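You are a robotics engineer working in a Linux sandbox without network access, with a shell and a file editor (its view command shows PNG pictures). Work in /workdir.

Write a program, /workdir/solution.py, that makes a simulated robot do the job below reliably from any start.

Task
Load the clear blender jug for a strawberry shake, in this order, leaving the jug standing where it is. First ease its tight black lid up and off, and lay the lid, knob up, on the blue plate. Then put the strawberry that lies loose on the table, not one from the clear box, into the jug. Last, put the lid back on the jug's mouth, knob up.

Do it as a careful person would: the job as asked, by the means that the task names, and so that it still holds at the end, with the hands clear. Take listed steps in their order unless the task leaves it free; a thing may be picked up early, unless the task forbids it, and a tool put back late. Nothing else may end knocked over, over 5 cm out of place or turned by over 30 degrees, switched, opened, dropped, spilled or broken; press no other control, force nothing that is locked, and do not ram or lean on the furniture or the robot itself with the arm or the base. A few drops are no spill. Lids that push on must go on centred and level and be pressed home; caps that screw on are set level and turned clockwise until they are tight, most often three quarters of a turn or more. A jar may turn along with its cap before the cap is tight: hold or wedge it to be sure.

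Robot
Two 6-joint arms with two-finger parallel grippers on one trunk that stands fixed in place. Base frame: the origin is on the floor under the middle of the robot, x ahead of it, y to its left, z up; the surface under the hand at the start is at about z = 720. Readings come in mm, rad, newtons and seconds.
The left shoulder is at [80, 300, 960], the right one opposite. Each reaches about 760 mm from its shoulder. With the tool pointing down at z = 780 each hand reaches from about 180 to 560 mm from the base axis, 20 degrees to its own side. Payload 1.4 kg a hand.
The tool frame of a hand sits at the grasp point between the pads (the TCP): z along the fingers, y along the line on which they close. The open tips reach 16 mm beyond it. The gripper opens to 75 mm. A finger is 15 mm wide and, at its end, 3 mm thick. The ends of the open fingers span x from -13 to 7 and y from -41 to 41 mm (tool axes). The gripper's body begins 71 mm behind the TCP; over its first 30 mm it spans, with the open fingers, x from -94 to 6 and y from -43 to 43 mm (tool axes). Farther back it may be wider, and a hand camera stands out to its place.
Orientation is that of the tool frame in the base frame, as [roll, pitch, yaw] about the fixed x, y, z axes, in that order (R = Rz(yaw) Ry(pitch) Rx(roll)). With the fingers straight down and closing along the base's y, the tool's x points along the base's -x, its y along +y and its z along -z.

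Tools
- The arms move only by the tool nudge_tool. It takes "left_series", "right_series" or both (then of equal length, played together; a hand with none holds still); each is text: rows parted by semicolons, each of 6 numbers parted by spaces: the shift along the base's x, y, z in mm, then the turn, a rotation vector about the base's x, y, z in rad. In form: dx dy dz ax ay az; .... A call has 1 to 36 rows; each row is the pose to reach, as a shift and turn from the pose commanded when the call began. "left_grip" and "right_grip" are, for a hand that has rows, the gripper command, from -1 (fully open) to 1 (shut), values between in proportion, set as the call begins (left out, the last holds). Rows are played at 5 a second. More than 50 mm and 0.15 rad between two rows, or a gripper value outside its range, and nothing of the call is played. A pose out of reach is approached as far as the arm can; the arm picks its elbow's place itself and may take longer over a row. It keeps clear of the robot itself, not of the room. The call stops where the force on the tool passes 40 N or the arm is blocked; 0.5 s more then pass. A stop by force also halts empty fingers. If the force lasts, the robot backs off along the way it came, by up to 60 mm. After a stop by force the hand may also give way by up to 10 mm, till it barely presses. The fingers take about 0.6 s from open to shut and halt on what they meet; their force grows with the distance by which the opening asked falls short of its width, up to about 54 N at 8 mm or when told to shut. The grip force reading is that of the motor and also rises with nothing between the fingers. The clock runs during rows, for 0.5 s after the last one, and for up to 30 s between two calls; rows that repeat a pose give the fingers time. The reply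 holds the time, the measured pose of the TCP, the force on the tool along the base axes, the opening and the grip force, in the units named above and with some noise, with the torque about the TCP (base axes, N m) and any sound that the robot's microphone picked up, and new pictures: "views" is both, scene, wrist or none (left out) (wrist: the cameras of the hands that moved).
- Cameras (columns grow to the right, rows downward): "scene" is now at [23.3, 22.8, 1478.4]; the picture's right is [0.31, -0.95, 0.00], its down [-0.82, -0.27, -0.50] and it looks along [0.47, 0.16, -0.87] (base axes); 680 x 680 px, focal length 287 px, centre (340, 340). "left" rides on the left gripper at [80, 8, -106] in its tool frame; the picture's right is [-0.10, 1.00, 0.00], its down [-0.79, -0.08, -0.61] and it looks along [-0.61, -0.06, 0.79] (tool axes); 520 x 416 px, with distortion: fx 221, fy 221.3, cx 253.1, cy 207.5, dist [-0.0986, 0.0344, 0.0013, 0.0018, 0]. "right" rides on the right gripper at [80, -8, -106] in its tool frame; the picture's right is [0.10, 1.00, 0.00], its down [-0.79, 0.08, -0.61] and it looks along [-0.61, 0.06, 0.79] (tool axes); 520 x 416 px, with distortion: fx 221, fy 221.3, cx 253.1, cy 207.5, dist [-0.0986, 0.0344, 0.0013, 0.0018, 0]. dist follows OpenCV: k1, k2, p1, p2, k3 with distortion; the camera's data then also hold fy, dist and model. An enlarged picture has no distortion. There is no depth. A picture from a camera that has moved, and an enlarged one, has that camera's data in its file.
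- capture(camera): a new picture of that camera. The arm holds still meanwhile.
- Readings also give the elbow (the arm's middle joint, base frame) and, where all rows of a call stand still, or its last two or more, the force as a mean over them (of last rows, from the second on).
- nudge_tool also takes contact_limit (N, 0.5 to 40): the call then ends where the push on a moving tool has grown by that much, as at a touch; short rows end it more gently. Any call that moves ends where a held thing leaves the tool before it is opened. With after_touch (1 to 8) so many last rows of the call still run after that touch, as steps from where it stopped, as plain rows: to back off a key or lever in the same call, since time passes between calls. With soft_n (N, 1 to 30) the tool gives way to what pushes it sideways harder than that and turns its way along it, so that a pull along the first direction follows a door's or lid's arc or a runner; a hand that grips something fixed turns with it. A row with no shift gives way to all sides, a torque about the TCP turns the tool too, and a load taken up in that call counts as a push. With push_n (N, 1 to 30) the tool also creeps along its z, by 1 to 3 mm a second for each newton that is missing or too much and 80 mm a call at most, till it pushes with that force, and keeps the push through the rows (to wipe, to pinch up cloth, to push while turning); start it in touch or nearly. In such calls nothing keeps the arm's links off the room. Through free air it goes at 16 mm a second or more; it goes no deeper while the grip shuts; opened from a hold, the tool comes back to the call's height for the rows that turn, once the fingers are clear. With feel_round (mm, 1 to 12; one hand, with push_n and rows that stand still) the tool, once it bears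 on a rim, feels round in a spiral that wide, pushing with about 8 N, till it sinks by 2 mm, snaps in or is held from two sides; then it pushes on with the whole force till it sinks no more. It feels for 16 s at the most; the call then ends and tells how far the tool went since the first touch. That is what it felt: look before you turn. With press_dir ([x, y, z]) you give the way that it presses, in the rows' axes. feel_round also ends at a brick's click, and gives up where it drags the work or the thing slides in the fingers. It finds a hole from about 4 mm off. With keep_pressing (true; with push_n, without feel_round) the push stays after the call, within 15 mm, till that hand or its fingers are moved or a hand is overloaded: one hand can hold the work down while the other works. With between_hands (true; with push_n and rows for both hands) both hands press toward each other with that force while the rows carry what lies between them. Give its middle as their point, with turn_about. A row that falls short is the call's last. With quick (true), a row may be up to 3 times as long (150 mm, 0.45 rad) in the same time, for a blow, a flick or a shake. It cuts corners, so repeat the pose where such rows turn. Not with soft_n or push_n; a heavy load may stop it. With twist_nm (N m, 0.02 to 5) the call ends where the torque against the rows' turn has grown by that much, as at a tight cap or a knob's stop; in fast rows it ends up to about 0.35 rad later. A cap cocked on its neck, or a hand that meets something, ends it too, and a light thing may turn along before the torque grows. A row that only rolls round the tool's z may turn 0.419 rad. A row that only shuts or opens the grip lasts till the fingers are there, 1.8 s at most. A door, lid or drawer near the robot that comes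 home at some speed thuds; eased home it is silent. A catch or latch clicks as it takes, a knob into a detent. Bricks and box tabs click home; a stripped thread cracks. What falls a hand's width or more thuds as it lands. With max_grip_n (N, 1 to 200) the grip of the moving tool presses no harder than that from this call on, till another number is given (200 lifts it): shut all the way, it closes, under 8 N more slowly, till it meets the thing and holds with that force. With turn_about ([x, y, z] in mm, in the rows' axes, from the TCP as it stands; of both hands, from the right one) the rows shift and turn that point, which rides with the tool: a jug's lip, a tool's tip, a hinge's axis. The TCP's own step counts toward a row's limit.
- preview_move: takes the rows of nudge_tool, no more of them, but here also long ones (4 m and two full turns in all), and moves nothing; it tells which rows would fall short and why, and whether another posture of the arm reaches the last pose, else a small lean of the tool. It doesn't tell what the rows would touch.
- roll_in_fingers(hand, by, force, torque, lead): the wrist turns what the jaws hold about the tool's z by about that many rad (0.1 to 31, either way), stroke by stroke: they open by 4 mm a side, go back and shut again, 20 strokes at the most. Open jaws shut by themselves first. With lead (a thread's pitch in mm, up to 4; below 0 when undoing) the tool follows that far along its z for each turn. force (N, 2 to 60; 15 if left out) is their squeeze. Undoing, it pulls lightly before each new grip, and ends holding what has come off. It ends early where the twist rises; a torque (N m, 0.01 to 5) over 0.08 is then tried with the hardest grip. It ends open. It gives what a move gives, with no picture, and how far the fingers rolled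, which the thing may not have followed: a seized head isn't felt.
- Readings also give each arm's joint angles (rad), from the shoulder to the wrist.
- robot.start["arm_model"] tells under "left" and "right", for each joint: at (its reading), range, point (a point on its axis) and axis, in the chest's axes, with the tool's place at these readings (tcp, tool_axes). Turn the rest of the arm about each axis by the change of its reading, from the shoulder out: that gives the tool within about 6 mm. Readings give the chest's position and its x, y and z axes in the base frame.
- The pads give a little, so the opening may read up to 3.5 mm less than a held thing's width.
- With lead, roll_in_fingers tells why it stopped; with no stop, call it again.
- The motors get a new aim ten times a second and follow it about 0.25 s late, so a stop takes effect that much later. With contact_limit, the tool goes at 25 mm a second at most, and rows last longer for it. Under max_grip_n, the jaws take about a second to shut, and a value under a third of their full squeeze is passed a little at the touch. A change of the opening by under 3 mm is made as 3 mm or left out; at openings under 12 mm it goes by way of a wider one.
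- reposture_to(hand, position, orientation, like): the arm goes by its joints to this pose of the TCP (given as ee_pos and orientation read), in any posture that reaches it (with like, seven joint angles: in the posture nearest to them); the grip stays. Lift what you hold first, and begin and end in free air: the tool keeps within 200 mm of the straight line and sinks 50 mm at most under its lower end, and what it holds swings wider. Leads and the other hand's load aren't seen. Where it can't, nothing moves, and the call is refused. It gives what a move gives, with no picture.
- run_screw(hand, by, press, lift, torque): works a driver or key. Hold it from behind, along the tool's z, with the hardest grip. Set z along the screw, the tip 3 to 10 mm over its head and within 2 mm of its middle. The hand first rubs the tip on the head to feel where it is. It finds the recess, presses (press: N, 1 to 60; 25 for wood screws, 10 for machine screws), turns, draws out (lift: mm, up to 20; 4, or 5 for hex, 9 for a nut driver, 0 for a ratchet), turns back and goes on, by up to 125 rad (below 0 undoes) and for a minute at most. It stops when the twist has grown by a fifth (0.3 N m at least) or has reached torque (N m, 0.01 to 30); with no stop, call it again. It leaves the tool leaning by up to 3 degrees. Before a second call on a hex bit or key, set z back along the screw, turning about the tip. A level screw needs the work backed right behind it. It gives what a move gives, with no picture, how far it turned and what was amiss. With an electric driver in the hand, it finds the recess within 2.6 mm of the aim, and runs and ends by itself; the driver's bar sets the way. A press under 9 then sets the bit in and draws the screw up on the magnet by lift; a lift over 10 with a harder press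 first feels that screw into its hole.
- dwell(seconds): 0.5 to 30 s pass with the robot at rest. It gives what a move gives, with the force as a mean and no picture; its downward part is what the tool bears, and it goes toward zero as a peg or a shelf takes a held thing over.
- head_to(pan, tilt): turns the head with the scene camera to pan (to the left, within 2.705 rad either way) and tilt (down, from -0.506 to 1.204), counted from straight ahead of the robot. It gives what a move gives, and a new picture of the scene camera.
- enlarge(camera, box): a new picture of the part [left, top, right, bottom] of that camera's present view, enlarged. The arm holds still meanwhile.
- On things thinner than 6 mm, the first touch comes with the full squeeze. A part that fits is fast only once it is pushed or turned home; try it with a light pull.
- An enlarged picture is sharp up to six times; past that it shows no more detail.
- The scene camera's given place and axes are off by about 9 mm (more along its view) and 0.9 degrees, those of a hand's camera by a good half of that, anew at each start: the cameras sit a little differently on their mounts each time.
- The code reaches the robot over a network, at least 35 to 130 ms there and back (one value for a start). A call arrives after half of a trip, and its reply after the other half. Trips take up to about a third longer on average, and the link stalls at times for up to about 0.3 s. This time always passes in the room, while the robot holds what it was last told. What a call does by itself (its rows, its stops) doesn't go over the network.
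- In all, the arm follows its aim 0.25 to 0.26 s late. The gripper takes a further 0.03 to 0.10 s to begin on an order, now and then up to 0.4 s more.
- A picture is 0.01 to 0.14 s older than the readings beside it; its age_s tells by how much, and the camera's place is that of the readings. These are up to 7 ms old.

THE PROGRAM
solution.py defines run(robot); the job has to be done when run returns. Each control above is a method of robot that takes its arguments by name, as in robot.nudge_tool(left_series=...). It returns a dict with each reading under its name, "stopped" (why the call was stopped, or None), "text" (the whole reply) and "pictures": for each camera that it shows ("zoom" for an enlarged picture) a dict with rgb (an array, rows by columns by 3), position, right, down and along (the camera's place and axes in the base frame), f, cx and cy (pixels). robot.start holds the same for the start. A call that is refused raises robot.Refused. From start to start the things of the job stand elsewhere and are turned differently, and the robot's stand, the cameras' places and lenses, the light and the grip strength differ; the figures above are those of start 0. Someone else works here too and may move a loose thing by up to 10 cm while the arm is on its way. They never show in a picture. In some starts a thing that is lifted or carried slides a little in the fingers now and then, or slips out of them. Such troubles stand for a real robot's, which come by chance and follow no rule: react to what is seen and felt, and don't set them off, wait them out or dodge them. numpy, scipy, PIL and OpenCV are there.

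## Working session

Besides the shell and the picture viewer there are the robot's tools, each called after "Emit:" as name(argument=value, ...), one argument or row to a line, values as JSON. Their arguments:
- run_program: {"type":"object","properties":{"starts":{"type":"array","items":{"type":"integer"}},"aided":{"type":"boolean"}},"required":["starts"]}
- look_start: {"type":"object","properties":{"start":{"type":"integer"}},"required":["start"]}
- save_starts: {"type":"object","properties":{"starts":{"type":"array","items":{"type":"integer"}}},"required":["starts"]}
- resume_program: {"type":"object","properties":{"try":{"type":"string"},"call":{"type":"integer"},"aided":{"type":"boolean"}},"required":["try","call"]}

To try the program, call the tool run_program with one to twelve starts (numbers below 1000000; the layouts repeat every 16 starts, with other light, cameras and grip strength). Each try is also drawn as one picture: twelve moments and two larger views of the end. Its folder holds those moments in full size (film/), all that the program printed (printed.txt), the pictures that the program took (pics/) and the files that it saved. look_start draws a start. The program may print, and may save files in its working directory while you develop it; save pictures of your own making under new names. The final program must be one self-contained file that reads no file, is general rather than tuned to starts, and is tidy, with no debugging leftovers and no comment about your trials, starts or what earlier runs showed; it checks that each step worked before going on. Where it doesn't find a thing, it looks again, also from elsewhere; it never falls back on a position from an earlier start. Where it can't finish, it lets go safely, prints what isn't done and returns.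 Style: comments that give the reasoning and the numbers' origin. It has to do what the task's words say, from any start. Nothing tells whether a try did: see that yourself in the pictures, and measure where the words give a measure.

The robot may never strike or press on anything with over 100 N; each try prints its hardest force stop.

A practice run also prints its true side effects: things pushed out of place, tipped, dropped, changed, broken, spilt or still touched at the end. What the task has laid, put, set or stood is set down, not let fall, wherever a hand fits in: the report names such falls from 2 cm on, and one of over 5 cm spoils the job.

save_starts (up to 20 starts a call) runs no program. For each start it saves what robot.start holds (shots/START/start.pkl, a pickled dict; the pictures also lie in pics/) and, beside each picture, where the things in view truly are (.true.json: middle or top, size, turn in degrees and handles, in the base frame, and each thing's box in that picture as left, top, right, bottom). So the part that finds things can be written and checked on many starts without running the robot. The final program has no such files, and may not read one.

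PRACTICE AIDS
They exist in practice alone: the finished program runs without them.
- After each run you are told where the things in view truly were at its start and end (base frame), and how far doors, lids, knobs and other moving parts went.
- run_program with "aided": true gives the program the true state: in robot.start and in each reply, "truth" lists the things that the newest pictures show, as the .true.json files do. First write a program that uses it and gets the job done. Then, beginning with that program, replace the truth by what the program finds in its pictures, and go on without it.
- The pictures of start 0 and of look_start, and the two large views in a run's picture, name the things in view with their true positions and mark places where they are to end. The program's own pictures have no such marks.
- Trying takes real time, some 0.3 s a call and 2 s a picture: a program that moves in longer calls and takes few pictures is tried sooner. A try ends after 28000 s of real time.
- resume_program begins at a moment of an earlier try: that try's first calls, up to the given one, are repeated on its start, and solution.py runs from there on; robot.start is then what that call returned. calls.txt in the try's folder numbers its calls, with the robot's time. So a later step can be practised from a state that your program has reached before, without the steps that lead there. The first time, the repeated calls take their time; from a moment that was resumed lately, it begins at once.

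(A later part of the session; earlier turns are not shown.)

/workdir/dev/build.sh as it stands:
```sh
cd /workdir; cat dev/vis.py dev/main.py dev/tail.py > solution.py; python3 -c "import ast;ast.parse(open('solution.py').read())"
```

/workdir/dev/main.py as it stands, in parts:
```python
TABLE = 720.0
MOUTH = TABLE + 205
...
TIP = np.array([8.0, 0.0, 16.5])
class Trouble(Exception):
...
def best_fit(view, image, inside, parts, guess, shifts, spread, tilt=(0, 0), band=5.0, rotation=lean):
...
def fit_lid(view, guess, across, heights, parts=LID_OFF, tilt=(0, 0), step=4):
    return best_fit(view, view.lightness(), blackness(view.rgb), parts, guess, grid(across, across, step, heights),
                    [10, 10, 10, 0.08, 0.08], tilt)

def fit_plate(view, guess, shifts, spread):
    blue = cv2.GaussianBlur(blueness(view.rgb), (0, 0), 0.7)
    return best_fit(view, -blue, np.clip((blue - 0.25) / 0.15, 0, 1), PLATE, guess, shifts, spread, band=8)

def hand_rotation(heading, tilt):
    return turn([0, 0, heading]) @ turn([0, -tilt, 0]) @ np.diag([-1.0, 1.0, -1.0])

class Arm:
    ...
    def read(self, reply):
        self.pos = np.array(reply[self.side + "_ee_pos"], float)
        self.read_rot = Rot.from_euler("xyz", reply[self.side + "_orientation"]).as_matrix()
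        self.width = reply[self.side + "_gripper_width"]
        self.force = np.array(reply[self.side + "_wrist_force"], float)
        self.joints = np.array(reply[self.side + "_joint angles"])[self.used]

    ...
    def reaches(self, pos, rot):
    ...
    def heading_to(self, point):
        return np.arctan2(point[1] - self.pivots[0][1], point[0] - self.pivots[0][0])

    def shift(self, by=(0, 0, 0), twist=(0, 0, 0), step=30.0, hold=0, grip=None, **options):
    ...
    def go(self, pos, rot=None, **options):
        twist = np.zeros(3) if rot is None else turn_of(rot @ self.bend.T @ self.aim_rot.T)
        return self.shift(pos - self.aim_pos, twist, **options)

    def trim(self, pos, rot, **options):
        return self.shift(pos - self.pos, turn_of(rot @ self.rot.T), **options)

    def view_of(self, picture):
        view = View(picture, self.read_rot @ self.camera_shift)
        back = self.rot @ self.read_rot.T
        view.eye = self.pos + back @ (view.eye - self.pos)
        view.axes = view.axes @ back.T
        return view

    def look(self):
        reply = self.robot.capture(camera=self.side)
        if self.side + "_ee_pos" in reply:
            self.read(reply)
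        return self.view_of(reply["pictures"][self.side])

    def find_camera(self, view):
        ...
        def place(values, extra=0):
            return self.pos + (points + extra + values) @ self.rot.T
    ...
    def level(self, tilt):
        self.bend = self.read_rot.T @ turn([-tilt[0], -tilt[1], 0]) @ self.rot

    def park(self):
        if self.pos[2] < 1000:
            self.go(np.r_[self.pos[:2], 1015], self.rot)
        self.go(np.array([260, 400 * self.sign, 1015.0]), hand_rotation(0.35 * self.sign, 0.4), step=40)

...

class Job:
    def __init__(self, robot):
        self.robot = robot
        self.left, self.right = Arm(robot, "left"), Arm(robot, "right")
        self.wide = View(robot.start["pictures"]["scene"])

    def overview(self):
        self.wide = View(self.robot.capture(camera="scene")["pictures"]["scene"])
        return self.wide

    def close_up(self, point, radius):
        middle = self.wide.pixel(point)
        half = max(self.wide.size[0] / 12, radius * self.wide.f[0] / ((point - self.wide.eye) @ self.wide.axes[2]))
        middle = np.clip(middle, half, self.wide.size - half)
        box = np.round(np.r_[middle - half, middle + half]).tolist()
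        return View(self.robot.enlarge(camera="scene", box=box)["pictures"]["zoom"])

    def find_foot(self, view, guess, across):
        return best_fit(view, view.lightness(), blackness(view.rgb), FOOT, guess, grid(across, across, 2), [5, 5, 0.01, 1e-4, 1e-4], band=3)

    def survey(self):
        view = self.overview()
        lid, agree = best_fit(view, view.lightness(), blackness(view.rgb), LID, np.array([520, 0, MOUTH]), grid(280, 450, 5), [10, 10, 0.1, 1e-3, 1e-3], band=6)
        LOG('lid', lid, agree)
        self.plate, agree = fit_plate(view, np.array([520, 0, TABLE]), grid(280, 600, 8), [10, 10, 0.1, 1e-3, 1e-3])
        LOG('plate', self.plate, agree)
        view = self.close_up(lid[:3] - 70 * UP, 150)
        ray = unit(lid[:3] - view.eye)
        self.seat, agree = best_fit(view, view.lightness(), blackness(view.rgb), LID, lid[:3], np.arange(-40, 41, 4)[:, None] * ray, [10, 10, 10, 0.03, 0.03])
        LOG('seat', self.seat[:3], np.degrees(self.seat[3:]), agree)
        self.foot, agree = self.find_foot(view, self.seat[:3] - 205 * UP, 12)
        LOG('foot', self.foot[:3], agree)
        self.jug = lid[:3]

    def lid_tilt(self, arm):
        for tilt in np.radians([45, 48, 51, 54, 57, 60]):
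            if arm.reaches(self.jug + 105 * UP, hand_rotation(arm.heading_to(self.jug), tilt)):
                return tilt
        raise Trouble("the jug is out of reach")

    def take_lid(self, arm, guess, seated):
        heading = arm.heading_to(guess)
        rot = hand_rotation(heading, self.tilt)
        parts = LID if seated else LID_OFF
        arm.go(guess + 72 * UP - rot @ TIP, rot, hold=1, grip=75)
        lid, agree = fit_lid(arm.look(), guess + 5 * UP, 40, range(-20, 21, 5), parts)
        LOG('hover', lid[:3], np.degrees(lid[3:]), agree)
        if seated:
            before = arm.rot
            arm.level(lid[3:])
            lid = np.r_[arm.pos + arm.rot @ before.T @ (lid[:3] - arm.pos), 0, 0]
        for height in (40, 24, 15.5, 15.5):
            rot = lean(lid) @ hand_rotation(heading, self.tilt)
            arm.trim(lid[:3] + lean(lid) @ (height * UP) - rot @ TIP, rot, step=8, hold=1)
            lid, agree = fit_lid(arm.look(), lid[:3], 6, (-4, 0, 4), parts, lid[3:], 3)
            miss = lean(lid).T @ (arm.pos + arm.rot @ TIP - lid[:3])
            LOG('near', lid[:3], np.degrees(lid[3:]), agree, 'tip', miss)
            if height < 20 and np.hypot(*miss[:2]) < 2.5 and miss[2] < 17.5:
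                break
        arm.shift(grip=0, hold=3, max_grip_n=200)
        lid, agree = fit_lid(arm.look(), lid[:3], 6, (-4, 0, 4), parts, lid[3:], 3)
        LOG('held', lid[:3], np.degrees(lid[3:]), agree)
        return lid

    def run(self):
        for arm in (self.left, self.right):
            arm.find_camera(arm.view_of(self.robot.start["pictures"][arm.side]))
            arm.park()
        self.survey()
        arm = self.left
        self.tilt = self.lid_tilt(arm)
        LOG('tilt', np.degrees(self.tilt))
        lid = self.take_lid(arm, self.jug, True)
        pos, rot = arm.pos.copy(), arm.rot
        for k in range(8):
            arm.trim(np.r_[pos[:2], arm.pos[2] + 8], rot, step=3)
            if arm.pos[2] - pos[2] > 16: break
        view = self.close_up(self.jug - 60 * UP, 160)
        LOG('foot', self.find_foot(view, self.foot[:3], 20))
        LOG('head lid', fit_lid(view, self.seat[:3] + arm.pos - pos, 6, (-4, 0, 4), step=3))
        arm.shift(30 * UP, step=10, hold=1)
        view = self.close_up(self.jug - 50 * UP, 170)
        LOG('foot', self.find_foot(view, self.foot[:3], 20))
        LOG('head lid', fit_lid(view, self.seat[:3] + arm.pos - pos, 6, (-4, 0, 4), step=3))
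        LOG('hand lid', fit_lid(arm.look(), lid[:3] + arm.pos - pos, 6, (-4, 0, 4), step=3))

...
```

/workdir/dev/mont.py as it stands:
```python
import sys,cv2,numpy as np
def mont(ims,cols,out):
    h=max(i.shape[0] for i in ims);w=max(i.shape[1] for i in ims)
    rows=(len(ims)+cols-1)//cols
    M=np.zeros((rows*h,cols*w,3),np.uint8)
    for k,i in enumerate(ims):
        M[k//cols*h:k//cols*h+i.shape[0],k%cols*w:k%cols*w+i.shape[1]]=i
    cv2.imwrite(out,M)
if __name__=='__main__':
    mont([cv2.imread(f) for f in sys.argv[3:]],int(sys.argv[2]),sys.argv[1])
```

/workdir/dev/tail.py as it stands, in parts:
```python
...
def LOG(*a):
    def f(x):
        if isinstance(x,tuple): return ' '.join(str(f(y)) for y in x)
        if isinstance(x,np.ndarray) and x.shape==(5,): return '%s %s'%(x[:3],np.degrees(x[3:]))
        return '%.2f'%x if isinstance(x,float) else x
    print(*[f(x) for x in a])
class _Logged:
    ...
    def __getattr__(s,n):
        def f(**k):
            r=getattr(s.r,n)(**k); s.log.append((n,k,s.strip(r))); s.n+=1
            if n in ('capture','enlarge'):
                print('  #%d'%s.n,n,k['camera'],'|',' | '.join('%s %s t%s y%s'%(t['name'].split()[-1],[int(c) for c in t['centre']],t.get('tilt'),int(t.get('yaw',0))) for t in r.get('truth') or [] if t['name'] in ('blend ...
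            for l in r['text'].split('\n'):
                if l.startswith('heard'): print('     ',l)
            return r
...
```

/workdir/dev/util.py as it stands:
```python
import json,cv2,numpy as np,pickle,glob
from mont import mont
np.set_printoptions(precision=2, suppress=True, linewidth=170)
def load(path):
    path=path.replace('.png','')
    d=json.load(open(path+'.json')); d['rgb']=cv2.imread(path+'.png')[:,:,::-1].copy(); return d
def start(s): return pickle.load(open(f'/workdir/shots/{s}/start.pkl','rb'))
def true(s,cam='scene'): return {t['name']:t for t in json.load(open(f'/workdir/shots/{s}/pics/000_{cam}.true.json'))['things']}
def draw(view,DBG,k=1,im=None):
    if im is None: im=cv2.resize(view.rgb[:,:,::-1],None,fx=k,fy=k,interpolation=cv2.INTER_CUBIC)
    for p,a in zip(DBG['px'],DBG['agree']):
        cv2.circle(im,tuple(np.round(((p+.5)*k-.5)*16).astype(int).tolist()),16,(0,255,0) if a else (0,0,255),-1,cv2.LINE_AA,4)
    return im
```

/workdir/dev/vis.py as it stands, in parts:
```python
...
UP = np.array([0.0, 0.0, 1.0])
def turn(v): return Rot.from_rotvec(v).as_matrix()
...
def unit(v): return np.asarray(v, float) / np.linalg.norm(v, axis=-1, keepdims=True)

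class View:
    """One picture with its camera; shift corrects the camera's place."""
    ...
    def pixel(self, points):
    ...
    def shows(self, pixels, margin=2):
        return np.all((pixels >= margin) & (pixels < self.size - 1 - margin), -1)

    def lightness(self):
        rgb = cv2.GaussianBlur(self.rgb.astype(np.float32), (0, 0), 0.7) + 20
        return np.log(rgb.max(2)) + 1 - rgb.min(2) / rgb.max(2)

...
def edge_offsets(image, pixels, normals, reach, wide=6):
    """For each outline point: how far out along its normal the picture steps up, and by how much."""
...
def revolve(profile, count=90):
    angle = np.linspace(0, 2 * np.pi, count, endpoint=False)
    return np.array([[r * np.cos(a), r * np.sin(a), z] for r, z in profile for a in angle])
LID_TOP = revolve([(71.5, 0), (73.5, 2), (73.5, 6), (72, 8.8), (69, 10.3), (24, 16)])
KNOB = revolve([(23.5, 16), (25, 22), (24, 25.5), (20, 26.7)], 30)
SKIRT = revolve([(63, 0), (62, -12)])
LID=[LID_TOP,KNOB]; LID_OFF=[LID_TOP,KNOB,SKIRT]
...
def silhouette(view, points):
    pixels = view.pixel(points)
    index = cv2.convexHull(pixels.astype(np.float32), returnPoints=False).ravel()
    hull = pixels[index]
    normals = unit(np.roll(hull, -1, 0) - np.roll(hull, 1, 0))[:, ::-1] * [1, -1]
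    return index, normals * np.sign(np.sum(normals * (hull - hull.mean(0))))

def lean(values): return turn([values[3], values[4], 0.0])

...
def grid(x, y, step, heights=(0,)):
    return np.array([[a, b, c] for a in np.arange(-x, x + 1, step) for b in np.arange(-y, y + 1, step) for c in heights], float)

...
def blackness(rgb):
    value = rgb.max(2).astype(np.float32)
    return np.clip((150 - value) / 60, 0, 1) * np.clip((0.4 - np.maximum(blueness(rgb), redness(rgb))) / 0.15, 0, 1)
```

View /workdir/dev/m.png

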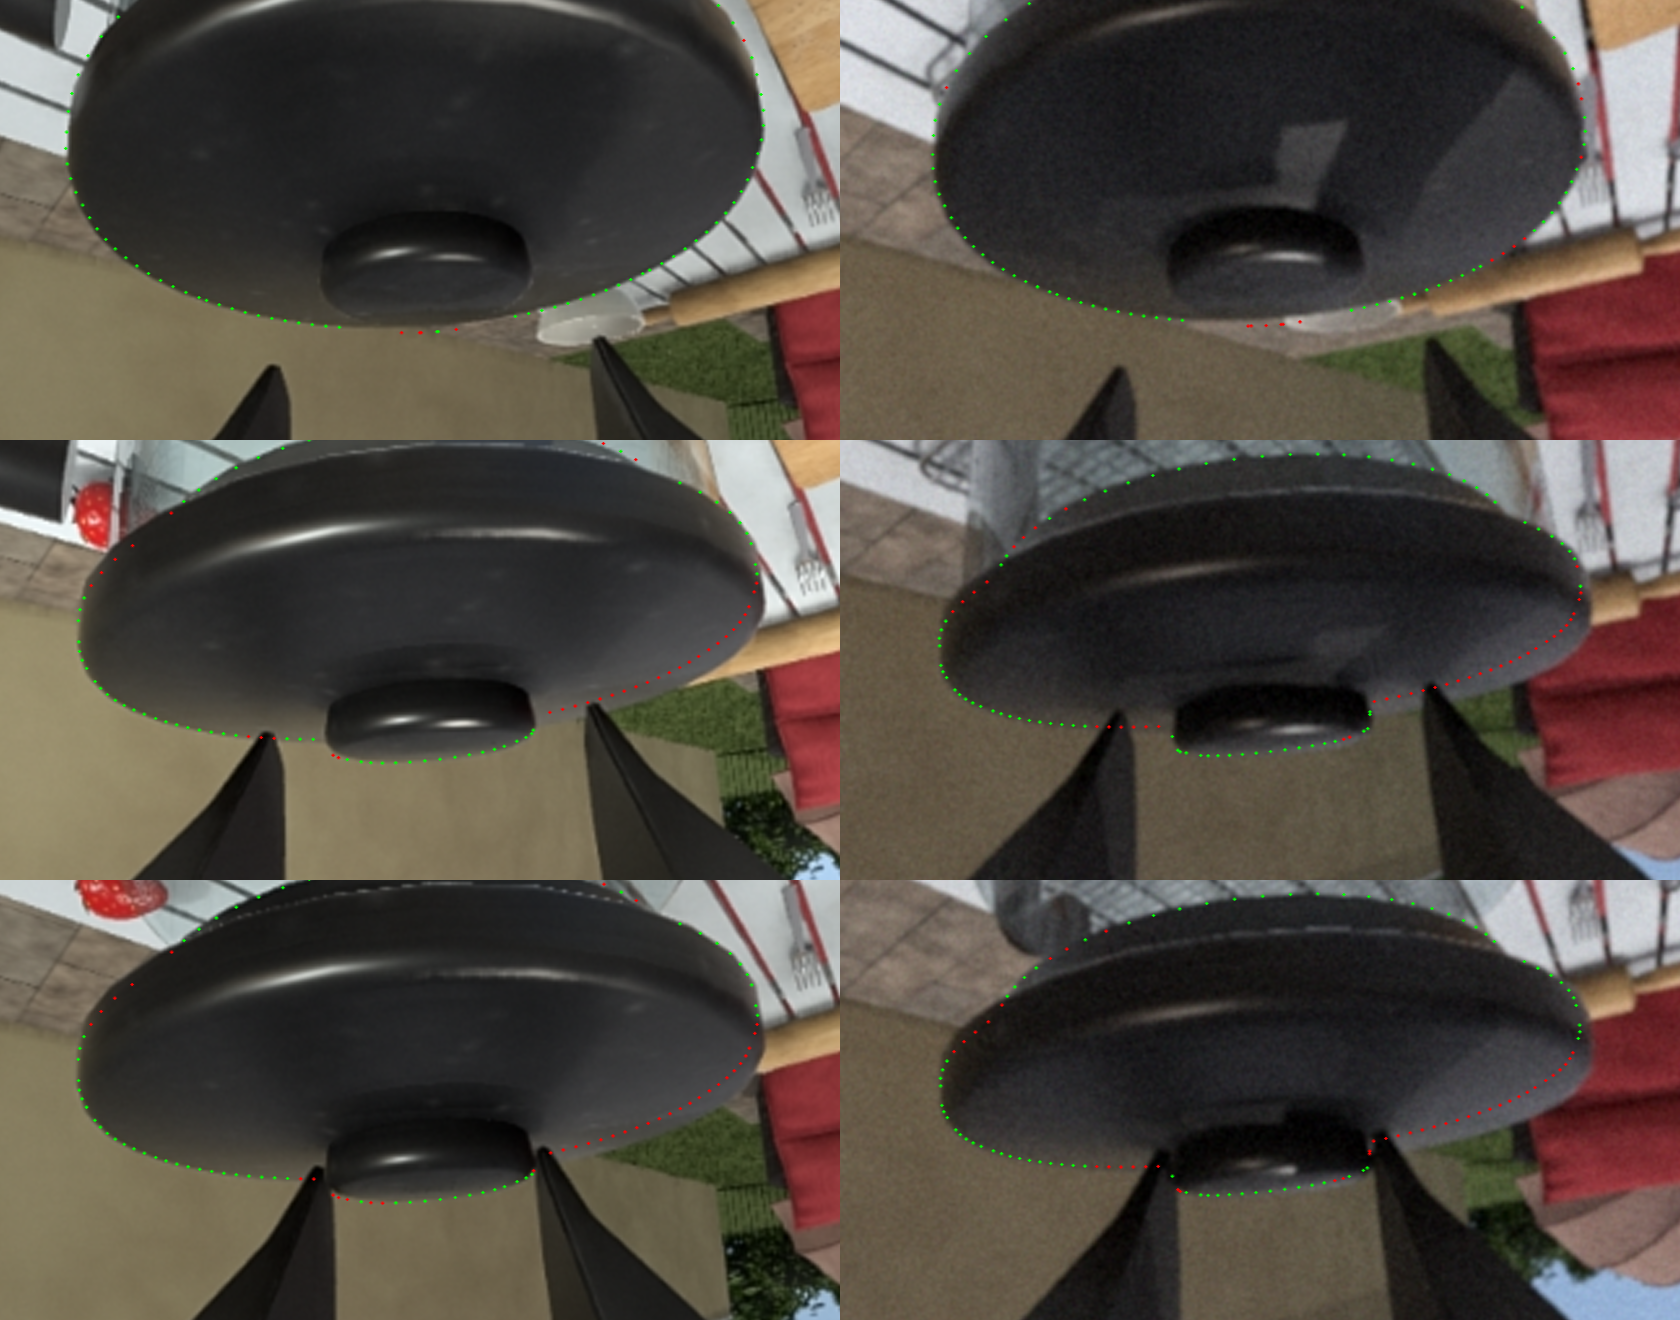

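```bash
cd /workdir/dev; cat > t.py <<'E'
from util import *
exec(open('vis.py').read()); exec(open('main.py').read())
from scipy.optimize import least_squares
def LOG(*a): pass
def parts(p):
    return [revolve([(p[0],0),(73.5,p[1]),(73.5,p[2]),(p[3],p[4]),(p[5],p[6]),(24,p[7])]),
            revolve([(p[8],16),(p[8],p[9]),(p[10],p[11]),(18,p[12])],30), revolve([(p[13],0),(p[13],p[14])])]
p0=np.array([71.5,2,6,72,8.8,69,10.3,16,25,22,24,25.5,26.7,62.5,-12.])
data=[]
for s in (0,1,5,7,9,12):
    fs=sorted(glob.glob(f'../runs/010_start{s}/pics/*_left.png'))[1:]
    for f in fs:
        v=View(load(f))
        lid=np.array(true(s)['blender lid']['centre'],float)-[0,0,7]
        if f==fs[-1]: lid[2]+=52
        val,ag=fit_lid(v,lid,24,range(-20,21,5),LID_OFF)
        data.append([v,v.lightness(),val,f,f==fs[-1]])
p=p0.copy()
def outline(view,P,values):
    placed = [part @ lean(values).T + values[:3] for part in P]
    found = [silhouette(view, points) for points in placed]
    hulls = [view.pixel(points[index]).astype(np.float32) for points, (index, _) in zip(placed, found)]
    free = np.array([all(cv2.pointPolygonTest(other, q.tolist(), True) < -1.5 for other in hulls if other is not hull) for hull in hulls for q in hull])
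    offs=np.cumsum([0]+[len(x) for x in P])
    idx=np.concatenate([i+o for (i,_),o in zip(found,offs)])[free]
    return idx,np.vstack([n for _, n in found])[free]
for it,(reach,width) in enumerate([(7,5),(7,4),(6,3),(6,3),(5,2),(5,2),(4,1.5),(4,1),(3,1),(3,.7),(3,.7),(3,.7)]):
    P=parts(p); A=np.vstack(P); dA=[(np.vstack(parts(p+d))-A) for d in np.eye(len(p))]
    H=np.eye(len(p))*2.0; g=(p0-p)*2.0; keep=[]; ags=[]
    for d in data:
        v,im,val=d[:3]; idx,n=outline(v,P,val)
        px=v.pixel(A[idx]@lean(val).T+val[:3]); off,rise=edge_offsets(im,px,n,reach)
        w=np.clip(rise/0.1-1,0,1)*v.shows(px)/(1+(off/width)**2)**2
        if not d[4]: w=w*np.where(idx>=len(P[0])+len(P[1]),0.2,1)
        Jv=np.stack([np.sum((v.pixel(A[idx]@lean(val+e).T+(val+e)[:3])-px)*n,1) for e in np.diag([.1,.1,.1,.001,.001])],1)/np.array([.1,.1,.1,.001,.001])
        Jp=np.stack([np.sum((v.pixel((A+.1*e)[idx]@lean(val).T+val[:3])-px)*n,1)*10 for e in dA],1)
        Hvv=(Jv.T*w)@Jv+np.diag([.01,.01,.01,10,10]); Hvp=(Jv.T*w)@Jp; gv=(Jv.T*w)@off
        S=np.linalg.inv(Hvv); H+=(Jp.T*w)@Jp-Hvp.T@S@Hvp; g+=(Jp.T*w)@off-Hvp.T@S@gv; keep.append((S,Hvp,gv)); ags.append(np.mean((abs(off)<1.2)&(rise>.13)))
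    dp=np.linalg.solve(H,g); p+=dp
    for d,(S,Hvp,gv) in zip(data,keep): d[2]=d[2]+S@(gv-Hvp@dp)
    print(it,p,np.mean(ags))
for d,a in zip(data,ags): print(d[3][8:],d[2][:3],np.degrees(d[2][3:]),'%.2f'%a)
E
python3 t.py
```

```text
0 [ 72.3    0.96   8.02  72.46  10.18  71.11  10.83  16.    24.43  21.8   22.95  24.63  25.46  62.31 -11.9 ] 0.6326669405408416
1 [ 71.5    0.68   8.22  72.45  10.28  70.85  11.08  16.    24.56  21.93  22.93  24.48  25.16  61.72 -12.54] 0.8153044474959227
2 [ 71.5    0.59   8.26  72.4   10.32  70.81  11.16  16.    24.61  21.95  22.9   24.56  25.    61.78 -12.55] 0.8370819529507031
3 [ 71.5    0.27   8.03  72.36  10.08  70.77  10.95  16.    24.57  21.85  22.88  24.31  26.7   61.79 -12.85] 0.8365706737842578
4 [ 71.5    0.27   8.16  72.29  10.24  70.52  11.24  16.    24.68  21.87  22.9   24.47  25.81  61.81 -12.8 ] 0.7778635583216413
5 [ 71.5    0.25   8.2   72.27  10.29  70.43  11.34  16.    24.66  21.92  22.89  24.56  25.57  61.76 -12.85] 0.8356334426389989
6 [ 71.5    0.34   8.24  72.29  10.28  70.65  11.21  16.    24.63  21.94  22.84  24.6   25.41  61.85 -12.7 ] 0.8449443990236901
7 [ 71.5    0.38   8.23  72.29  10.27  70.69  11.17  16.    24.62  21.94  22.82  24.6   25.3   61.95 -12.59] 0.8460897628931626
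8 [ 71.5    0.44   8.25  72.3   10.29  70.75  11.15  16.    24.62  21.92  22.83  24.63  25.14  61.97 -12.52] 0.8483513505899872
9 [ 71.5    0.43   8.21  72.28  10.29  70.66  11.17  16.    24.62  21.9   22.85  24.62  25.16  62.02 -12.48] 0.8493964499936555
10 [ 71.5    0.44   8.2   72.27  10.3   70.65  11.17  16.    24.61  21.9   22.86  24.62  25.13  62.03 -12.47] 0.8501142845987413
11 [ 71.5    0.44   8.18  72.27  10.29  70.61  11.18  16.    24.6   21.9   22.86  24.61  25.17  62.05 -12.46] 0.8491372686995968
010_start0/pics/009_left.png [426.37  18.65 940.28] [-2.68 -3.2 ] 0.82
010_start0/pics/012_left.png [424.4   20.22 941.7 ] [-2.71 -3.14] 0.98
010_start0/pics/014_left.png [423.72  20.94 942.25] [-2.77 -3.1 ] 0.96
010_start0/pics/016_left.png [423.34  21.5  942.16] [-2.79 -3.11] 0.91
010_start0/pics/018_left.png [423.19  21.91 942.23] [-2.76 -3.13] 0.91
010_start0/pics/021_left.png [423.25  21.72 942.17] [-2.84 -3.14] 0.87
010_start0/pics/030_left.png [424.91  20.18 992.31] [-2.94 -3.33] 0.84
010_start1/pics/009_left.png [515.92  45.11 918.6 ] [0.22 1.38] 0.78
010_start1/pics/012_left.png [516.69  45.42 918.8 ] [0.15 1.33] 0.86
010_start1/pics/014_left.png [517.27  45.77 919.31] [0.34 1.11] 0.78
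010_start1/pics/016_left.png [517.86  46.4  919.44] [0.45 1.04] 0.73
010_start1/pics/018_left.png [518.32  47.27 919.58] [0.53 1.08] 0.73
010_start1/pics/021_left.png [516.59  46.19 919.73] [0.24 1.01] 0.70
010_start1/pics/030_left.png [519.46  44.35 971.35] [-0.07  0.33] 0.73
010_start5/pics/009_left.png [582.46  -3.96 925.95] [ 0.51 -0.29] 0.74
010_start5/pics/012_left.png [582.3   -3.97 926.42] [ 0.78 -0.19] 0.93
010_start5/pics/014_left.png [582.46  -4.46 927.25] [ 0.74 -0.22] 0.76
010_start5/pics/016_left.png [582.44  -4.89 927.11] [ 0.65 -0.19] 0.75
010_start5/pics/019_left.png [582.2   -4.37 927.27] [ 0.69 -0.25] 0.78
010_start5/pics/027_left.png [581.4   -4.63 978.74] [ 0.53 -0.44] 0.73
010_start7/pics/009_left.png [463.14  28.51 930.56] [-0.4  -1.52] 0.79
010_start7/pics/012_left.png [463.22  29.05 930.05] [-0.3  -1.55] 0.75
010_start7/pics/014_left.png [462.47  29.46 930.38] [-0.28 -1.47] 0.90
010_start7/pics/016_left.png [462.93  30.21 930.68] [-0.31 -1.47] 0.84
010_start7/pics/018_left.png [461.38  28.22 930.66] [-0.3  -1.48] 0.86
010_start7/pics/029_left.png [462.99  26.68 984.25] [-0.43 -1.7 ] 0.81
010_start9/pics/010_left.png [ 486.48 -127.41  939.8 ] [-1.29 -3.72] 0.86
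010_start9/pics/012_left.png [ 485.08 -127.32  941.91] [-1.2  -3.82] 0.94
010_start9/pics/014_left.png [ 484.62 -127.04  941.99] [-1.06 -3.85] 0.96
010_start9/pics/016_left.png [ 484.26 -127.18  942.12] [-1.11 -3.85] 0.93
010_start9/pics/019_left.png [ 484.71 -127.89  942.39] [-1.01 -3.98] 0.90
010_start9/pics/027_left.png [ 485.06 -128.14 1002.89] [-1.74 -4.93] 0.92
010_start12/pics/009_left.png [464.82  -3.34 921.04] [0.99 0.97] 0.99
010_start12/pics/012_left.png [466.77  -1.97 921.77] [0.98 0.96] 0.99
010_start12/pics/014_left.png [466.95  -2.46 921.19] [1.05 0.9 ] 0.96
010_start12/pics/016_left.png [466.48  -3.14 921.4 ] [1.11 0.79] 0.84
010_start12/pics/018_left.png [466.96  -2.9  921.42] [1.15 0.79] 0.88
010_start12/pics/029_left.png [469.09  -3.85 971.62] [1.02 0.55] 0.85
```

```bash
cd /workdir/dev; python3 - <<'E'
s=open('vis.py').read()
s=s.replace("LID_TOP = revolve([(71.5, 0), (73.5, 2), (73.5, 6), (72, 8.8), (69, 10.3), (24, 16)])","LID_TOP = revolve([(73.5, 0.4), (73.5, 8.2), (72.3, 10.3), (70.6, 11.2), (24, 16)])")
s=s.replace("KNOB = revolve([(23.5, 16), (25, 22), (24, 25.5), (20, 26.7)], 30)","KNOB = revolve([(24.6, 16), (24.6, 21.9), (22.9, 24.6), (18, 25.2)], 30)")
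s=s.replace("SKIRT = revolve([(63, 0), (62, -12)])","SKIRT = revolve([(62, 0), (62, -12.5)])")
open('vis.py','w').write(s)
m=open('main.py').read()
m=m[:m.index('class Job:')]+'''class Job:
    def __init__(self, robot):
        self.robot = robot
        self.left, self.right = Arm(robot, "left"), Arm(robot, "right")
        self.head_shift = np.zeros(3)
        self.wide = View(robot.start["pictures"]["scene"])

    def overview(self):
        self.wide = View(self.robot.capture(camera="scene")["pictures"]["scene"], self.head_shift)
        return self.wide

    def close_up(self, point, radius):
        middle = self.wide.pixel(point)
        half = max(self.wide.size[0] / 12, radius * self.wide.f[0] / ((point - self.wide.eye) @ self.wide.axes[2]))
        middle = np.clip(middle, half, self.wide.size - half)
        box = np.round(np.r_[middle - half, middle + half]).tolist()
        return View(self.robot.enlarge(camera="scene", box=box)["pictures"]["zoom"], self.head_shift)

    def survey(self):
        view = self.overview()
        lid, agree = best_fit(view, view.lightness(), blackness(view.rgb), LID, np.array([520, 0, MOUTH]), grid(280, 450, 5), [10, 10, 0.1, 1e-3, 1e-3], band=6)
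        view = self.close_up(lid[:3] - 70 * UP, 150)
        ray = unit(lid[:3] - view.eye)
        self.seat, agree = best_fit(view, view.lightness(), blackness(view.rgb), LID, lid[:3], np.arange(-40, 41, 4)[:, None] * ray, [10, 10, 10, 0.03, 0.03])
        LOG('seat', self.seat, agree)
        self.head_shift = (MOUTH - self.seat[2]) * UP
        self.wide.eye = self.wide.eye + self.head_shift
        self.seat[2] = MOUTH
        self.jug = self.seat[:3].copy()
        self.plate, agree = fit_plate(self.wide, np.array([520, 0, TABLE]), grid(280, 600, 8), [10, 10, 0.1, 1e-3, 1e-3])
        LOG('plate', self.plate, agree)

    def lid_tilt(self, arm):
        for tilt in np.radians([45, 48, 51, 54, 57, 60]):
            if arm.reaches(self.jug + 105 * UP, hand_rotation(arm.heading_to(self.jug), tilt)):
                return tilt
        raise Trouble("the jug is out of reach")

    def take_lid(self, arm, guess, seated):
        heading = arm.heading_to(guess)
        rot = hand_rotation(heading, self.tilt)
        parts = LID if seated else LID_OFF
        arm.go(guess + 72 * UP - rot @ TIP, rot, hold=1, grip=75)
        lid, agree = fit_lid(arm.look(), guess + 5 * UP, 40, range(-20, 21, 5), parts)
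        LOG('hover', lid, agree)
        if seated:
            before = arm.rot
            arm.level(lid[3:])
            lid = np.r_[arm.pos + arm.rot @ before.T @ (lid[:3] - arm.pos), 0, 0]
        for height in (40, 24, 16, 16, 16):
            rot = lean(lid) @ hand_rotation(heading, self.tilt)
            arm.trim(lid[:3] + lean(lid) @ (height * UP) - rot @ TIP, rot, step=8, hold=1)
            lid, agree = fit_lid(arm.look(), lid[:3], 6, (-4, 0, 4), LID_OFF, lid[3:], 3)
            miss = lean(lid).T @ (arm.pos + arm.rot @ TIP - lid[:3])
            LOG('near', lid, agree, 'tip', miss)
            if height < 20 and np.hypot(*miss[:2]) < 2.5 and miss[2] < 17.5:
                break
        arm.shift(grip=0, hold=3, max_grip_n=200)
        self.note_grip(arm, lid)
        lid, agree = self.see_held(arm)
        pos, rot = arm.pos.copy(), arm.rot
        for k in range(8):
            arm.trim(np.r_[pos[:2], arm.pos[2] + 10], rot, step=4)
            if arm.pos[2] - pos[2] > 16: break
        arm.trim(pos + 55 * UP, rot, step=10)
        self.see_held(arm)
        return lid

    def note_grip(self, arm, lid):
        self.held_at, self.held_up = arm.rot.T @ (lid[:3] - arm.pos), arm.rot.T @ lean(lid) @ UP

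    def held(self, arm):
        up = arm.rot @ self.held_up
        return np.r_[arm.pos + arm.rot @ self.held_at, -np.arcsin(up[1]), np.arcsin(up[0])]

    def see_held(self, arm):
        view = arm.look()
        guess = self.held(arm)
        lid, agree = fit_lid(view, guess[:3], 6, (-4, 0, 4), LID_OFF, guess[3:], 3)
        self.note_grip(arm, lid)
        LOG('held', lid, agree, 'in hand', self.held_at)
        return lid, agree

    def carry(self, arm, place, heading, **options):
        rot = hand_rotation(heading, self.tilt)
        rot = turn(np.cross(rot @ self.held_up, UP)) @ rot
        return arm.trim(place - rot @ self.held_at, rot, **options)

    def lower(self, arm, place, heading):
        heights = [arm.pos[2]]
        for _ in range(16):
            self.carry(arm, np.r_[place[:2], self.held(arm)[2] - 6], heading, step=3)
            heights.append(arm.pos[2])
            LOG('lower', self.held(arm)[:3] - place, np.degrees(self.held(arm)[3:]))
            if len(heights) > 3 and heights[-4] - heights[-1] < 2.5 and self.held(arm)[2] < place[2] + 16:
                break

    def run(self):
        for arm in (self.left, self.right):
            arm.find_camera(arm.view_of(self.robot.start["pictures"][arm.side]))
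            arm.park()
        self.survey()
        arm = self.left
        self.tilt = self.lid_tilt(arm)
        seat = self.take_lid(arm, self.jug, True)
        offset = seat[:3] - self.jug
        rest = self.plate[:3] + 19 * UP
        heading = arm.heading_to(rest)
        self.carry(arm, np.r_[rest[:2], MOUTH + 55] + offset, heading)
        self.carry(arm, rest + 55 * UP + offset, heading, hold=1)
        lid, _ = self.see_held(arm)
        view = self.close_up(rest, 220)
        self.plate, agree = fit_plate(view, self.plate[:3], grid(112, 112, 8), [10, 10, 0.1, 1e-3, 1e-3])
        LOG('plate', self.plate, agree)
        seen, agree = fit_lid(view, lid[:3] - offset, 16, range(-15, 16, 5))
        LOG('head lid', seen, agree, 'offset', lid[:3] - seen[:3], 'was', offset)
        rest = self.plate[:3] + 19 * UP + offset
        self.carry(arm, rest + 20 * UP, heading, step=10)
        self.lower(arm, rest, heading)
        lid, _ = self.see_held(arm)
        arm.shift(grip=75, hold=3)
        arm.shift(70 * UP, step=15)
        arm.park()
        self.overview()
        self.close_up(self.jug - 100 * UP, 170)
        self.close_up(self.plate[:3], 150)
        # berry pictures
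        t = [x for x in self.robot.capture(camera="scene")["truth"] if x["name"] == "strawberry"][0]
        berry = np.array(t["centre"], float)
        self.close_up(berry, 60)
        r = self.right
        h = r.heading_to(berry)
        tilt = [a for a in np.radians([10, 20, 30, 40]) if r.reaches(berry + 130 * UP, hand_rotation(h, a))][0]
        rot = hand_rotation(h, tilt)
        r.go(berry + 110 * UP - 40 * rot[:, 2], rot, hold=1); r.look()
        r.go(berry - 75 * rot[:, 2], rot, hold=1); r.look()
        r.park()
        # back
        self.take_lid(arm, lid[:3], False)
        self.carry(arm, np.r_[lid[:2], seat[2] + 60], heading)
        heading = arm.heading_to(self.jug)
        self.carry(arm, seat[:3] + 55 * UP, heading)
        self.carry(arm, seat[:3] + 30 * UP, heading, step=8, hold=1)
        lid, _ = self.see_held(arm)
        view = self.close_up(self.jug - 70 * UP, 150)
        seen, agree = fit_lid(view, lid[:3] - offset, 6, (-4, 0, 4), step=3)
        LOG('head lid', seen, agree, 'offset', lid[:3] - seen[:3], 'was', offset)
        self.lower(arm, seat[:3], heading)
        lid, _ = self.see_held(arm)
        arm.shift(grip=75, hold=3)
        arm.shift(70 * UP, step=15)
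        arm.park()
        view = self.close_up(self.jug - 70 * UP, 150)
        LOG('end', fit_lid(view, self.jug, 8, (-4, 0, 4, 8), LID), 'seat', self.seat)

def run(robot):
    Job(robot).run()
'''
open('main.py','w').write(m)
t=open('tail.py').read()
t=t.replace("    print(*[f(x) for x in a])","    _OUT.write(' '.join(str(f(x)) for x in a)+'\\n'); _OUT.flush()")
t=t.replace("def LOG(*a):","_OUT=open('log.txt','w')\ndef LOG(*a):")
t=t.replace("print('  #%d'%s.n","LOG('  #%d'%s.n").replace("print('     ',l)","LOG('     ',l)")
open('tail.py','w').write(t)
E
sh build.sh
```

```text
(no output)
```

Emit:
run_program(
  starts=[0,2,4,9],
  aided=true,
)

```text
start 0: the program ran to its end; ended at 95 s after 87 calls; force stops 0; side effects: none; picture: runs/011_start0/film.png
truly, at the start (base frame, mm): blender lid middle [430.0, 31.0, 932.0], turned -164.0 degrees; side plate middle [382.0, 375.0, 730.0], turned -49.0 degrees; strawberry middle [461.0, -255.0, 742.0], turned -140.0 degrees; blender jug middle [406.0, 24.0, 823.0], turned -164.0 degrees; dough ball middle [705.0, 232.0, 753.0]; pastry board middle [700.0, 230.0, 728.0], turned -88.0 degrees; cooling rack middle [770.0, -160.0, 729.0], turned 0.0 degrees
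truly, at the end (base frame, mm): blender lid middle [434.0, 30.0, 932.0], turned -165.0 degrees; side plate middle [385.0, 375.0, 730.0], turned -49.0 degrees; strawberry middle [461.0, -255.0, 742.0], turned -140.0 degrees; blender jug middle [406.0, 24.0, 823.0], turned -164.0 degrees

start 2: the program ran to its end; ended at 97 s after 83 calls; force stops 0; side effects: none; picture: runs/011_start2/film.png
truly, at the start (base frame, mm): blender lid middle [630.0, 50.0, 932.0], turned -90.0 degrees; side plate middle [529.0, 426.0, 730.0], turned 124.0 degrees; strawberry middle [520.0, -188.0, 742.0], turned 99.0 degrees; blender jug middle [630.0, 25.0, 823.0], turned -90.0 degrees; dough ball middle [805.0, 282.0, 753.0]; pastry board middle [800.0, 280.0, 728.0], turned -88.0 degrees
truly, at the end (base frame, mm): blender lid middle [632.0, 51.0, 932.0], turned -90.0 degrees; side plate middle [529.0, 426.0, 730.0], turned 124.0 degrees; strawberry middle [520.0, -188.0, 742.0], turned 99.0 degrees; blender jug middle [630.0, 25.0, 823.0], turned -90.0 degrees

start 4: the program ran to its end; ended at 95 s after 84 calls; force stops 0; side effects: none; picture: runs/011_start4/film.png
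truly, at the start (base frame, mm): blender lid middle [479.0, -52.0, 932.0], turned 179.0 degrees; side plate middle [438.0, 142.0, 730.0], turned 86.0 degrees; strawberry middle [544.0, -308.0, 742.0], turned 131.0 degrees; blender jug middle [454.0, -51.0, 823.0], turned 179.0 degrees; dough ball middle [755.0, 232.0, 753.0]; pastry board middle [750.0, 230.0, 728.0], turned -88.0 degrees
truly, at the end (base frame, mm): blender lid middle [480.0, -55.0, 932.0], turned -177.0 degrees; side plate middle [438.0, 142.0, 730.0], turned 86.0 degrees; strawberry middle [544.0, -308.0, 742.0], turned 131.0 degrees; blender jug middle [454.0, -52.0, 823.0], turned 179.0 degrees

start 9: the program ran to its end; ended at 97 s after 84 calls; force stops 0; side effects: none; picture: runs/011_start9/film.png
truly, at the start (base frame, mm): blender lid middle [487.0, -119.0, 932.0], turned -174.0 degrees; side plate middle [491.0, 169.0, 730.0], turned -157.0 degrees; strawberry middle [462.0, -290.0, 742.0], turned -171.0 degrees; blender jug middle [462.0, -122.0, 823.0], turned -174.0 degrees; dough ball middle [755.0, 182.0, 753.0]; pastry board middle [750.0, 180.0, 728.0], turned -88.0 degrees
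truly, at the end (base frame, mm): blender lid middle [486.0, -121.0, 932.0], turned -173.0 degrees; side plate middle [491.0, 169.0, 730.0], turned -157.0 degrees; strawberry middle [462.0, -290.0, 742.0], turned -171.0 degrees; blender jug middle [462.0, -122.0, 823.0], turned -174.0 degrees
```

```bash
cd /workdir; cut -c1-150 runs/011_start0/log.txt | sed -n '/^held/,$p' | sed 's/| strawberry.*| jug/| jug/; s/ f \[.*\] w/ w/' | tail -n +4
```

```text
left t 22.30 pos [423.   28.7 990.1] lag [ -3.    1.5 -14. ] [ 1.3  1.9 -0.2] w 50.60 
left t 23.70 pos [ 423.4   28.8 1026.4] lag [ -2.3   1.5 -13.5] [ 1.2  1.9 -0.2] w 50.60 
  #23 capture left | lid [431, 31, 987] t0 y-164 | plate [382, 375, 730] t0 y-49 | jug [406, 24, 823] t0 y-164
held [428.7  24.8 993.5] [ 0.2 -0.1] 0.87 in hand [18.6 -0.1 28. ]
left t 26.90 pos [ 379.4  370.2 1036.6] lag [-1.3 -0.5 -2.9] [-0.1  1.  -0.1] w 50.60 
left t 29.10 pos [378.5 371.9 843.1] lag [-1.1 -0.7  0.2] [-0.   0.6  0. ] w 50.60 
  #26 capture left | lid [389, 368, 806] t1 y-115 | plate [382, 375, 730] t0 y-49 | jug [406, 24, 823] t0 y-164
held [384.7 372.7 810.3] [-0.1 -0.3] 0.87 in hand [19.  -0.5 27.5]
  #27 enlarge scene | lid [389, 368, 806] t1 y-115 | plate [382, 375, 730] t0 y-49 | jug [406, 24, 823] t0 y-16
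plate [385.7 364.6 720. ] [-0.  0.] 0.47
head lid [394.7 359.5 797. ] [-0.9 -1.7] 0.59 offset [-10.   13.1  13.3] was [-1.4  6.6 13.1]
left t 30.90 pos [376.  370.4 803.6] lag [-3.5 -0.8 -1.1] [-0.2  0.9  0. ] w 50.60 
left t 32.10 pos [377.3 371.  796.4] lag [-4.5 -0.2 -2.3] [-0.4  1.   0.1] w 50.60 
lower [-1.1  0.5 11.5] [-0.1  0.1]
left t 33.30 pos [378.2 370.5 789.8] lag [-4.6 -0.1 -2.8] [-0.5  1.1  0.1] w 50.60 
lower [-0.2 -0.   4.9] [-0.1  0.1]
left t 34.50 pos [379.2 370.8 784.7] lag [-3.7  0.3 -1.9] [-0.6  0.9  0. ] w 50.60 
lower [ 1.   0.3 -0.2] [-0.1 -0.3]
left t 35.70 pos [381.4 371.4 782.5] lag [-0.7  1.2  1.8] [ 0.1 -0.3  0.2] w 50.60 
lower [ 3.7  1.4 -2.3] [ 0.8 -1.2]
left t 36.90 pos [381.7 372.  781.5] lag [2.7 2.8 6.7] [ 0.8 -1.5  0.5] w 50.60 
lower [ 4.1  2.  -3.3] [ 0.7 -1.2]
left t 38.10 pos [382.7 372.9 781. ] lag [ 7.1  5.3 12.1] [ 1.7 -2.7  0.5] w 50.60 
lower [ 5.1  3.  -3.8] [ 0.9 -1.2]
left t 39.30 pos [383.9 373.  780.2] lag [12.7  7.8 17.1] [ 2.5 -4.1  0.5] w 50.60 
lower [ 6.4  3.  -4.6] [ 0.8 -1.4]
  #36 capture left | lid [395, 371, 746] t0 y-115 | plate [384, 375, 730] t0 y-49 | jug [406, 24, 823] t0 y-164
held [390.1 374.3 747.7] [0.5 0.6] 0.61 in hand [19.3 -0.3 26.9]
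left t 41.40 pos [384.8 374.7 782.3] lag [13.6  9.5 19.2] [ 2.9 -4.4  0.8] w 74.60 
left t 43.10 pos [368.1 364.1 829.2] lag [-3.1 -1.1 -3.9] [ 2.9 -3.8  0.6] w 74.60 
left t 45.10 pos [ 368.   363.2 1010. ] lag [-0.1 -0.9 -5. ] [ 2.4 -3.8  0.6] w 74.60 
left t 46.50 pos [ 261.6  400.1 1012.4] lag [ 1.6  0.1 -2.6] [ 3.7 -4.   0.1] w 74.60 
  #41 capture scene | lid [395, 372, 746] t0 y-115 | plate [385, 375, 730] t0 y-49 | jug [406, 24, 823] t0 y-16
  #42 enlarge scene | lid [395, 372, 746] t0 y-115 | plate [385, 375, 730] t0 y-49 | jug [406, 24, 823] t0 y-16
  #43 enlarge scene | lid [395, 372, 746] t0 y-115 | plate [385, 375, 730] t0 y-49 | jug [406, 24, 823] t0 y-16
  #44 capture scene | lid [395, 372, 746] t0 y-115 | plate [385, 375, 730] t0 y-49 | jug [406, 24, 823] t0 y-16
  #45 enlarge scene | lid [395, 372, 746] t0 y-115 | plate [385, 375, 730] t0 y-49 | jug [406, 24, 823] t0 y-16
right t 49.80 pos [ 452.5 -256.8  888.1] lag [-1.6 -1.  -3.3] [ 0.  -1.  -0.6] w 75.00 
  #47 capture right | lid [395, 372, 746] t0 y-115 | plate [385, 375, 730] t0 y-49 | jug [406, 24, 823] t0 y-16
right t 51.30 pos [ 449.6 -257.6  816.4] lag [ 1.5 -1.1  0.5] [-0.1 -1.2 -0.4] w 75.00 
  #49 capture right | lid [395, 372, 746] t0 y-115 | plate [385, 375, 730] t0 y-49 | jug [406, 24, 823] t0 y-16
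right t 53.40 pos [ 447.4 -258.1 1013. ] lag [-2.2 -0.5 -2. ] [ 0.1 -0.7 -0.1] w 75.00 
right t 55.20 pos [ 260.3 -400.2 1013.4] lag [ 0.3 -0.2 -1.6] [-0.2 -0.1 -0.4] w 75.00 
left t 57.60 pos [387.1 374.  841.4] lag [2.9 1.  4.4] [ 3.1 -4.9  0.6] w 74.60 
  #53 capture left | lid [395, 372, 746] t0 y-115 | plate [385, 375, 730] t0 y-49 | jug [406, 24, 823] t0 y-164
hover [390.7 375.3 750.2] [0.3 0.5] 0.68
left t 59.80 pos [380.3 372.8 804.4] lag [-2.2  0.2  1.2] [ 3.5 -4.4  0.7] w 74.60 
  #55 capture left | lid [395, 372, 746] t0 y-115 | plate [385, 375, 730] t0 y-49 | jug [406, 24, 823] t0 y-164
near [391.6 377.3 748.9] [0.5 0.6] 0.71 tip [-6.1 -2.6 38.1]
left t 61.10 pos [384.6 374.6 789.4] lag [-3.7 -0.8  0.4] [ 3.3 -3.7  0.8] w 74.60 
  #57 capture left | lid [395, 372, 746] t0 y-115 | plate [385, 375, 730] t0 y-49 | jug [406, 24, 823] t0 y-164
near [391.3 377.1 748.8] [0.6 0.5] 0.70 tip [-1.4 -0.9 23.2]
left t 62.30 pos [389.9 376.3 784.3] lag [0.5 0.  2.6] [ 3.1 -4.6  0.9] w 74.60 
  #59 capture left | lid [395, 372, 746] t0 y-115 | plate [385, 375, 730] t0 y-49 | jug [406, 24, 823] t0 y-164
near [391.  376.3 748.8] [0.7 0.5] 0.65 tip [ 4.7  1.7 18.2]
left t 63.50 pos [386.8 375.5 782.5] lag [1.9 1.  2.9] [ 2.9 -4.9  0.9] w 74.60 
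  #61 capture left | lid [395, 372, 746] t0 y-115 | plate [385, 375, 730] t0 y-49 | jug [406, 24, 823] t0 y-164
near [391.  375.5 749. ] [0.8 0.6] 0.69 tip [ 1.4  1.7 16.2]
left t 65.30 pos [386.7 375.8 782.7] lag [1.8 1.3 3.1] [ 3.1 -4.8  0.8] w 50.40 
  #63 capture left | lid [395, 373, 746] t0 y-115 | plate [385, 375, 730] t0 y-49 | jug [406, 24, 823] t0 y-164
held [390.9 376.9 749.1] [0.8 0.5] 0.71 in hand [20.6 -0.3 26.9]
left t 66.70 pos [381.7 374.  784.8] lag [-3.2 -0.5 -4.8] [ 2.7 -3.4  0.7] w 50.40 
left t 67.90 pos [383.4 374.5 792.7] lag [-6.5 -1.8 -6.9] [ 2.6 -2.6  0.7] w 50.50 
left t 69.10 pos [386.3 375.5 801.1] lag [-6.9 -2.1 -8.5] [ 2.7 -2.6  0.7] w 50.50 
left t 70.50 pos [388.2 376.  837.9] lag [-5.4 -1.9 -8.3] [ 2.8 -2.8  0.8] w 50.50 
  #68 capture left | lid [396, 373, 800] t0 y-115 | plate [385, 375, 730] t0 y-49 | jug [406, 24, 823] t0 y-164
held [392.3 377.  804.5] [0.8 0.6] 0.88 in hand [20.7 -0.4 26.6]
left t 72.70 pos [ 386.5  374.2 1026.9] lag [ -4.6  -1.6 -12.9] [ 2.5 -2.4  1. ] w 50.50 
left t 75.70 pos [ 426.1   35.  1033.1] lag [-3.3  5.7 -6.2] [-0.6 -4.1  1.3] w 50.50 
left t 77.50 pos [ 425.7   26.1 1007.3] lag [-2.5  4.1 -0.4] [-0.9 -4.6  0.9] w 50.50 
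  #72 capture left | lid [433, 31, 968] t1 y-165 | plate [385, 375, 730] t0 y-49 | jug [406, 24, 823] t0 y-164
held [430.1  22.8 973.8] [-0.3 -0.5] 0.86 in hand [20.2  0.1 27.3]
  #73 enlarge scene | lid [433, 31, 968] t1 y-165 | plate [385, 375, 730] t0 y-49 | jug [406, 24, 823] t0 y-164
head lid [433.3  17.5 960.5] [-0.2 -0.3] 0.65 offset [-3.2  5.2 13.3] was [-1.4  6.6 13.1]
left t 79.10 pos [ 425.1   26.9 1002.8] lag [-1.3  3.2  1.1] [-0.8 -4.7  0.8] w 50.50 
lower [ 1.2 -0.9 31.2] [ 0.  -0.1]
left t 80.30 pos [422.6  27.8 994.1] lag [-2.6  3.2 -1.6] [-0.5 -4.3  0.6] w 50.50 
lower [-1.5  0.2 22.5] [0.3 0.4]
left t 81.50 pos [423.4  27.1 988.4] lag [-3.1  2.6 -1.3] [-0.6 -4.3  0.8] w 50.50 
lower [-0.5 -0.7 16.8] [-0.1  0. ]
left t 82.70 pos [424.   27.9 983.9] lag [-3.   2.7  0.2] [-0.8 -4.4  1. ] w 50.50 
lower [ 0.2  0.  12.3] [-0.2 -0.1]
left t 83.70 pos [423.9  27.8 977.8] lag [-3.   2.7  0.1] [-0.8 -4.5  1. ] w 50.50 
lower [0.  0.  6.2] [ 0.  -0.1]
left t 84.70 pos [423.7  28.1 972.5] lag [-3.3  3.   0.8] [-0.7 -4.5  1.1] w 50.50 
lower [-0.2  0.3  0.9] [ 0.  -0.1]
left t 85.90 pos [426.1  25.8 971.9] lag [-1.1  1.   6.2] [-1.3 -5.4  1.2] w 50.50 
lower [ 2.7 -2.3  0.4] [-0.5 -0.8]
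left t 87.10 pos [426.1  25.5 970.8] lag [ 1.1 -1.3 11. ] [-2.1 -6.3  1.1] w 50.50 
lower [ 2.7 -2.8 -0.7] [-0.8 -0.9]
left t 88.30 pos [425.9  25.3 970.6] lag [ 3.1 -3.8 16.7] [-2.8 -7.1  0.9] w 50.50 
lower [ 2.5 -2.9 -0.9] [-0.7 -0.8]
  #83 capture left | lid [433, 30, 932] t0 y-165 | plate [385, 375, 730] t0 y-49 | jug [406, 24, 823] t0 y-164
held [429.9  22.1 937.1] [0.2 0.2] 0.86 in hand [20.8  0.  26.8]
left t 90.50 pos [426.3  25.7 971.4] lag [ 3.5 -3.4 17.5] [-2.8 -7.3  1. ] w 75.00 
left t 92.10 pos [ 422.4   28.2 1016.1] lag [-0.4 -0.9 -7.8] [-0.9 -4.7  0.9] w 75.00 
left t 95.00 pos [ 261.8  401.5 1013.9] lag [ 1.8  1.5 -1.1] [ 3.9 -4.4  0.2] w 75.00 
  #87 enlarge scene | lid [434, 30, 932] t0 y-165 | plate [385, 375, 730] t0 y-49 | jug [406, 24, 823] t0 y-164
end [433.1  16.9 924.9] [0.5 0.3] 1.00 seat [429.4  18.  925. ] [0.5 0.3]
```

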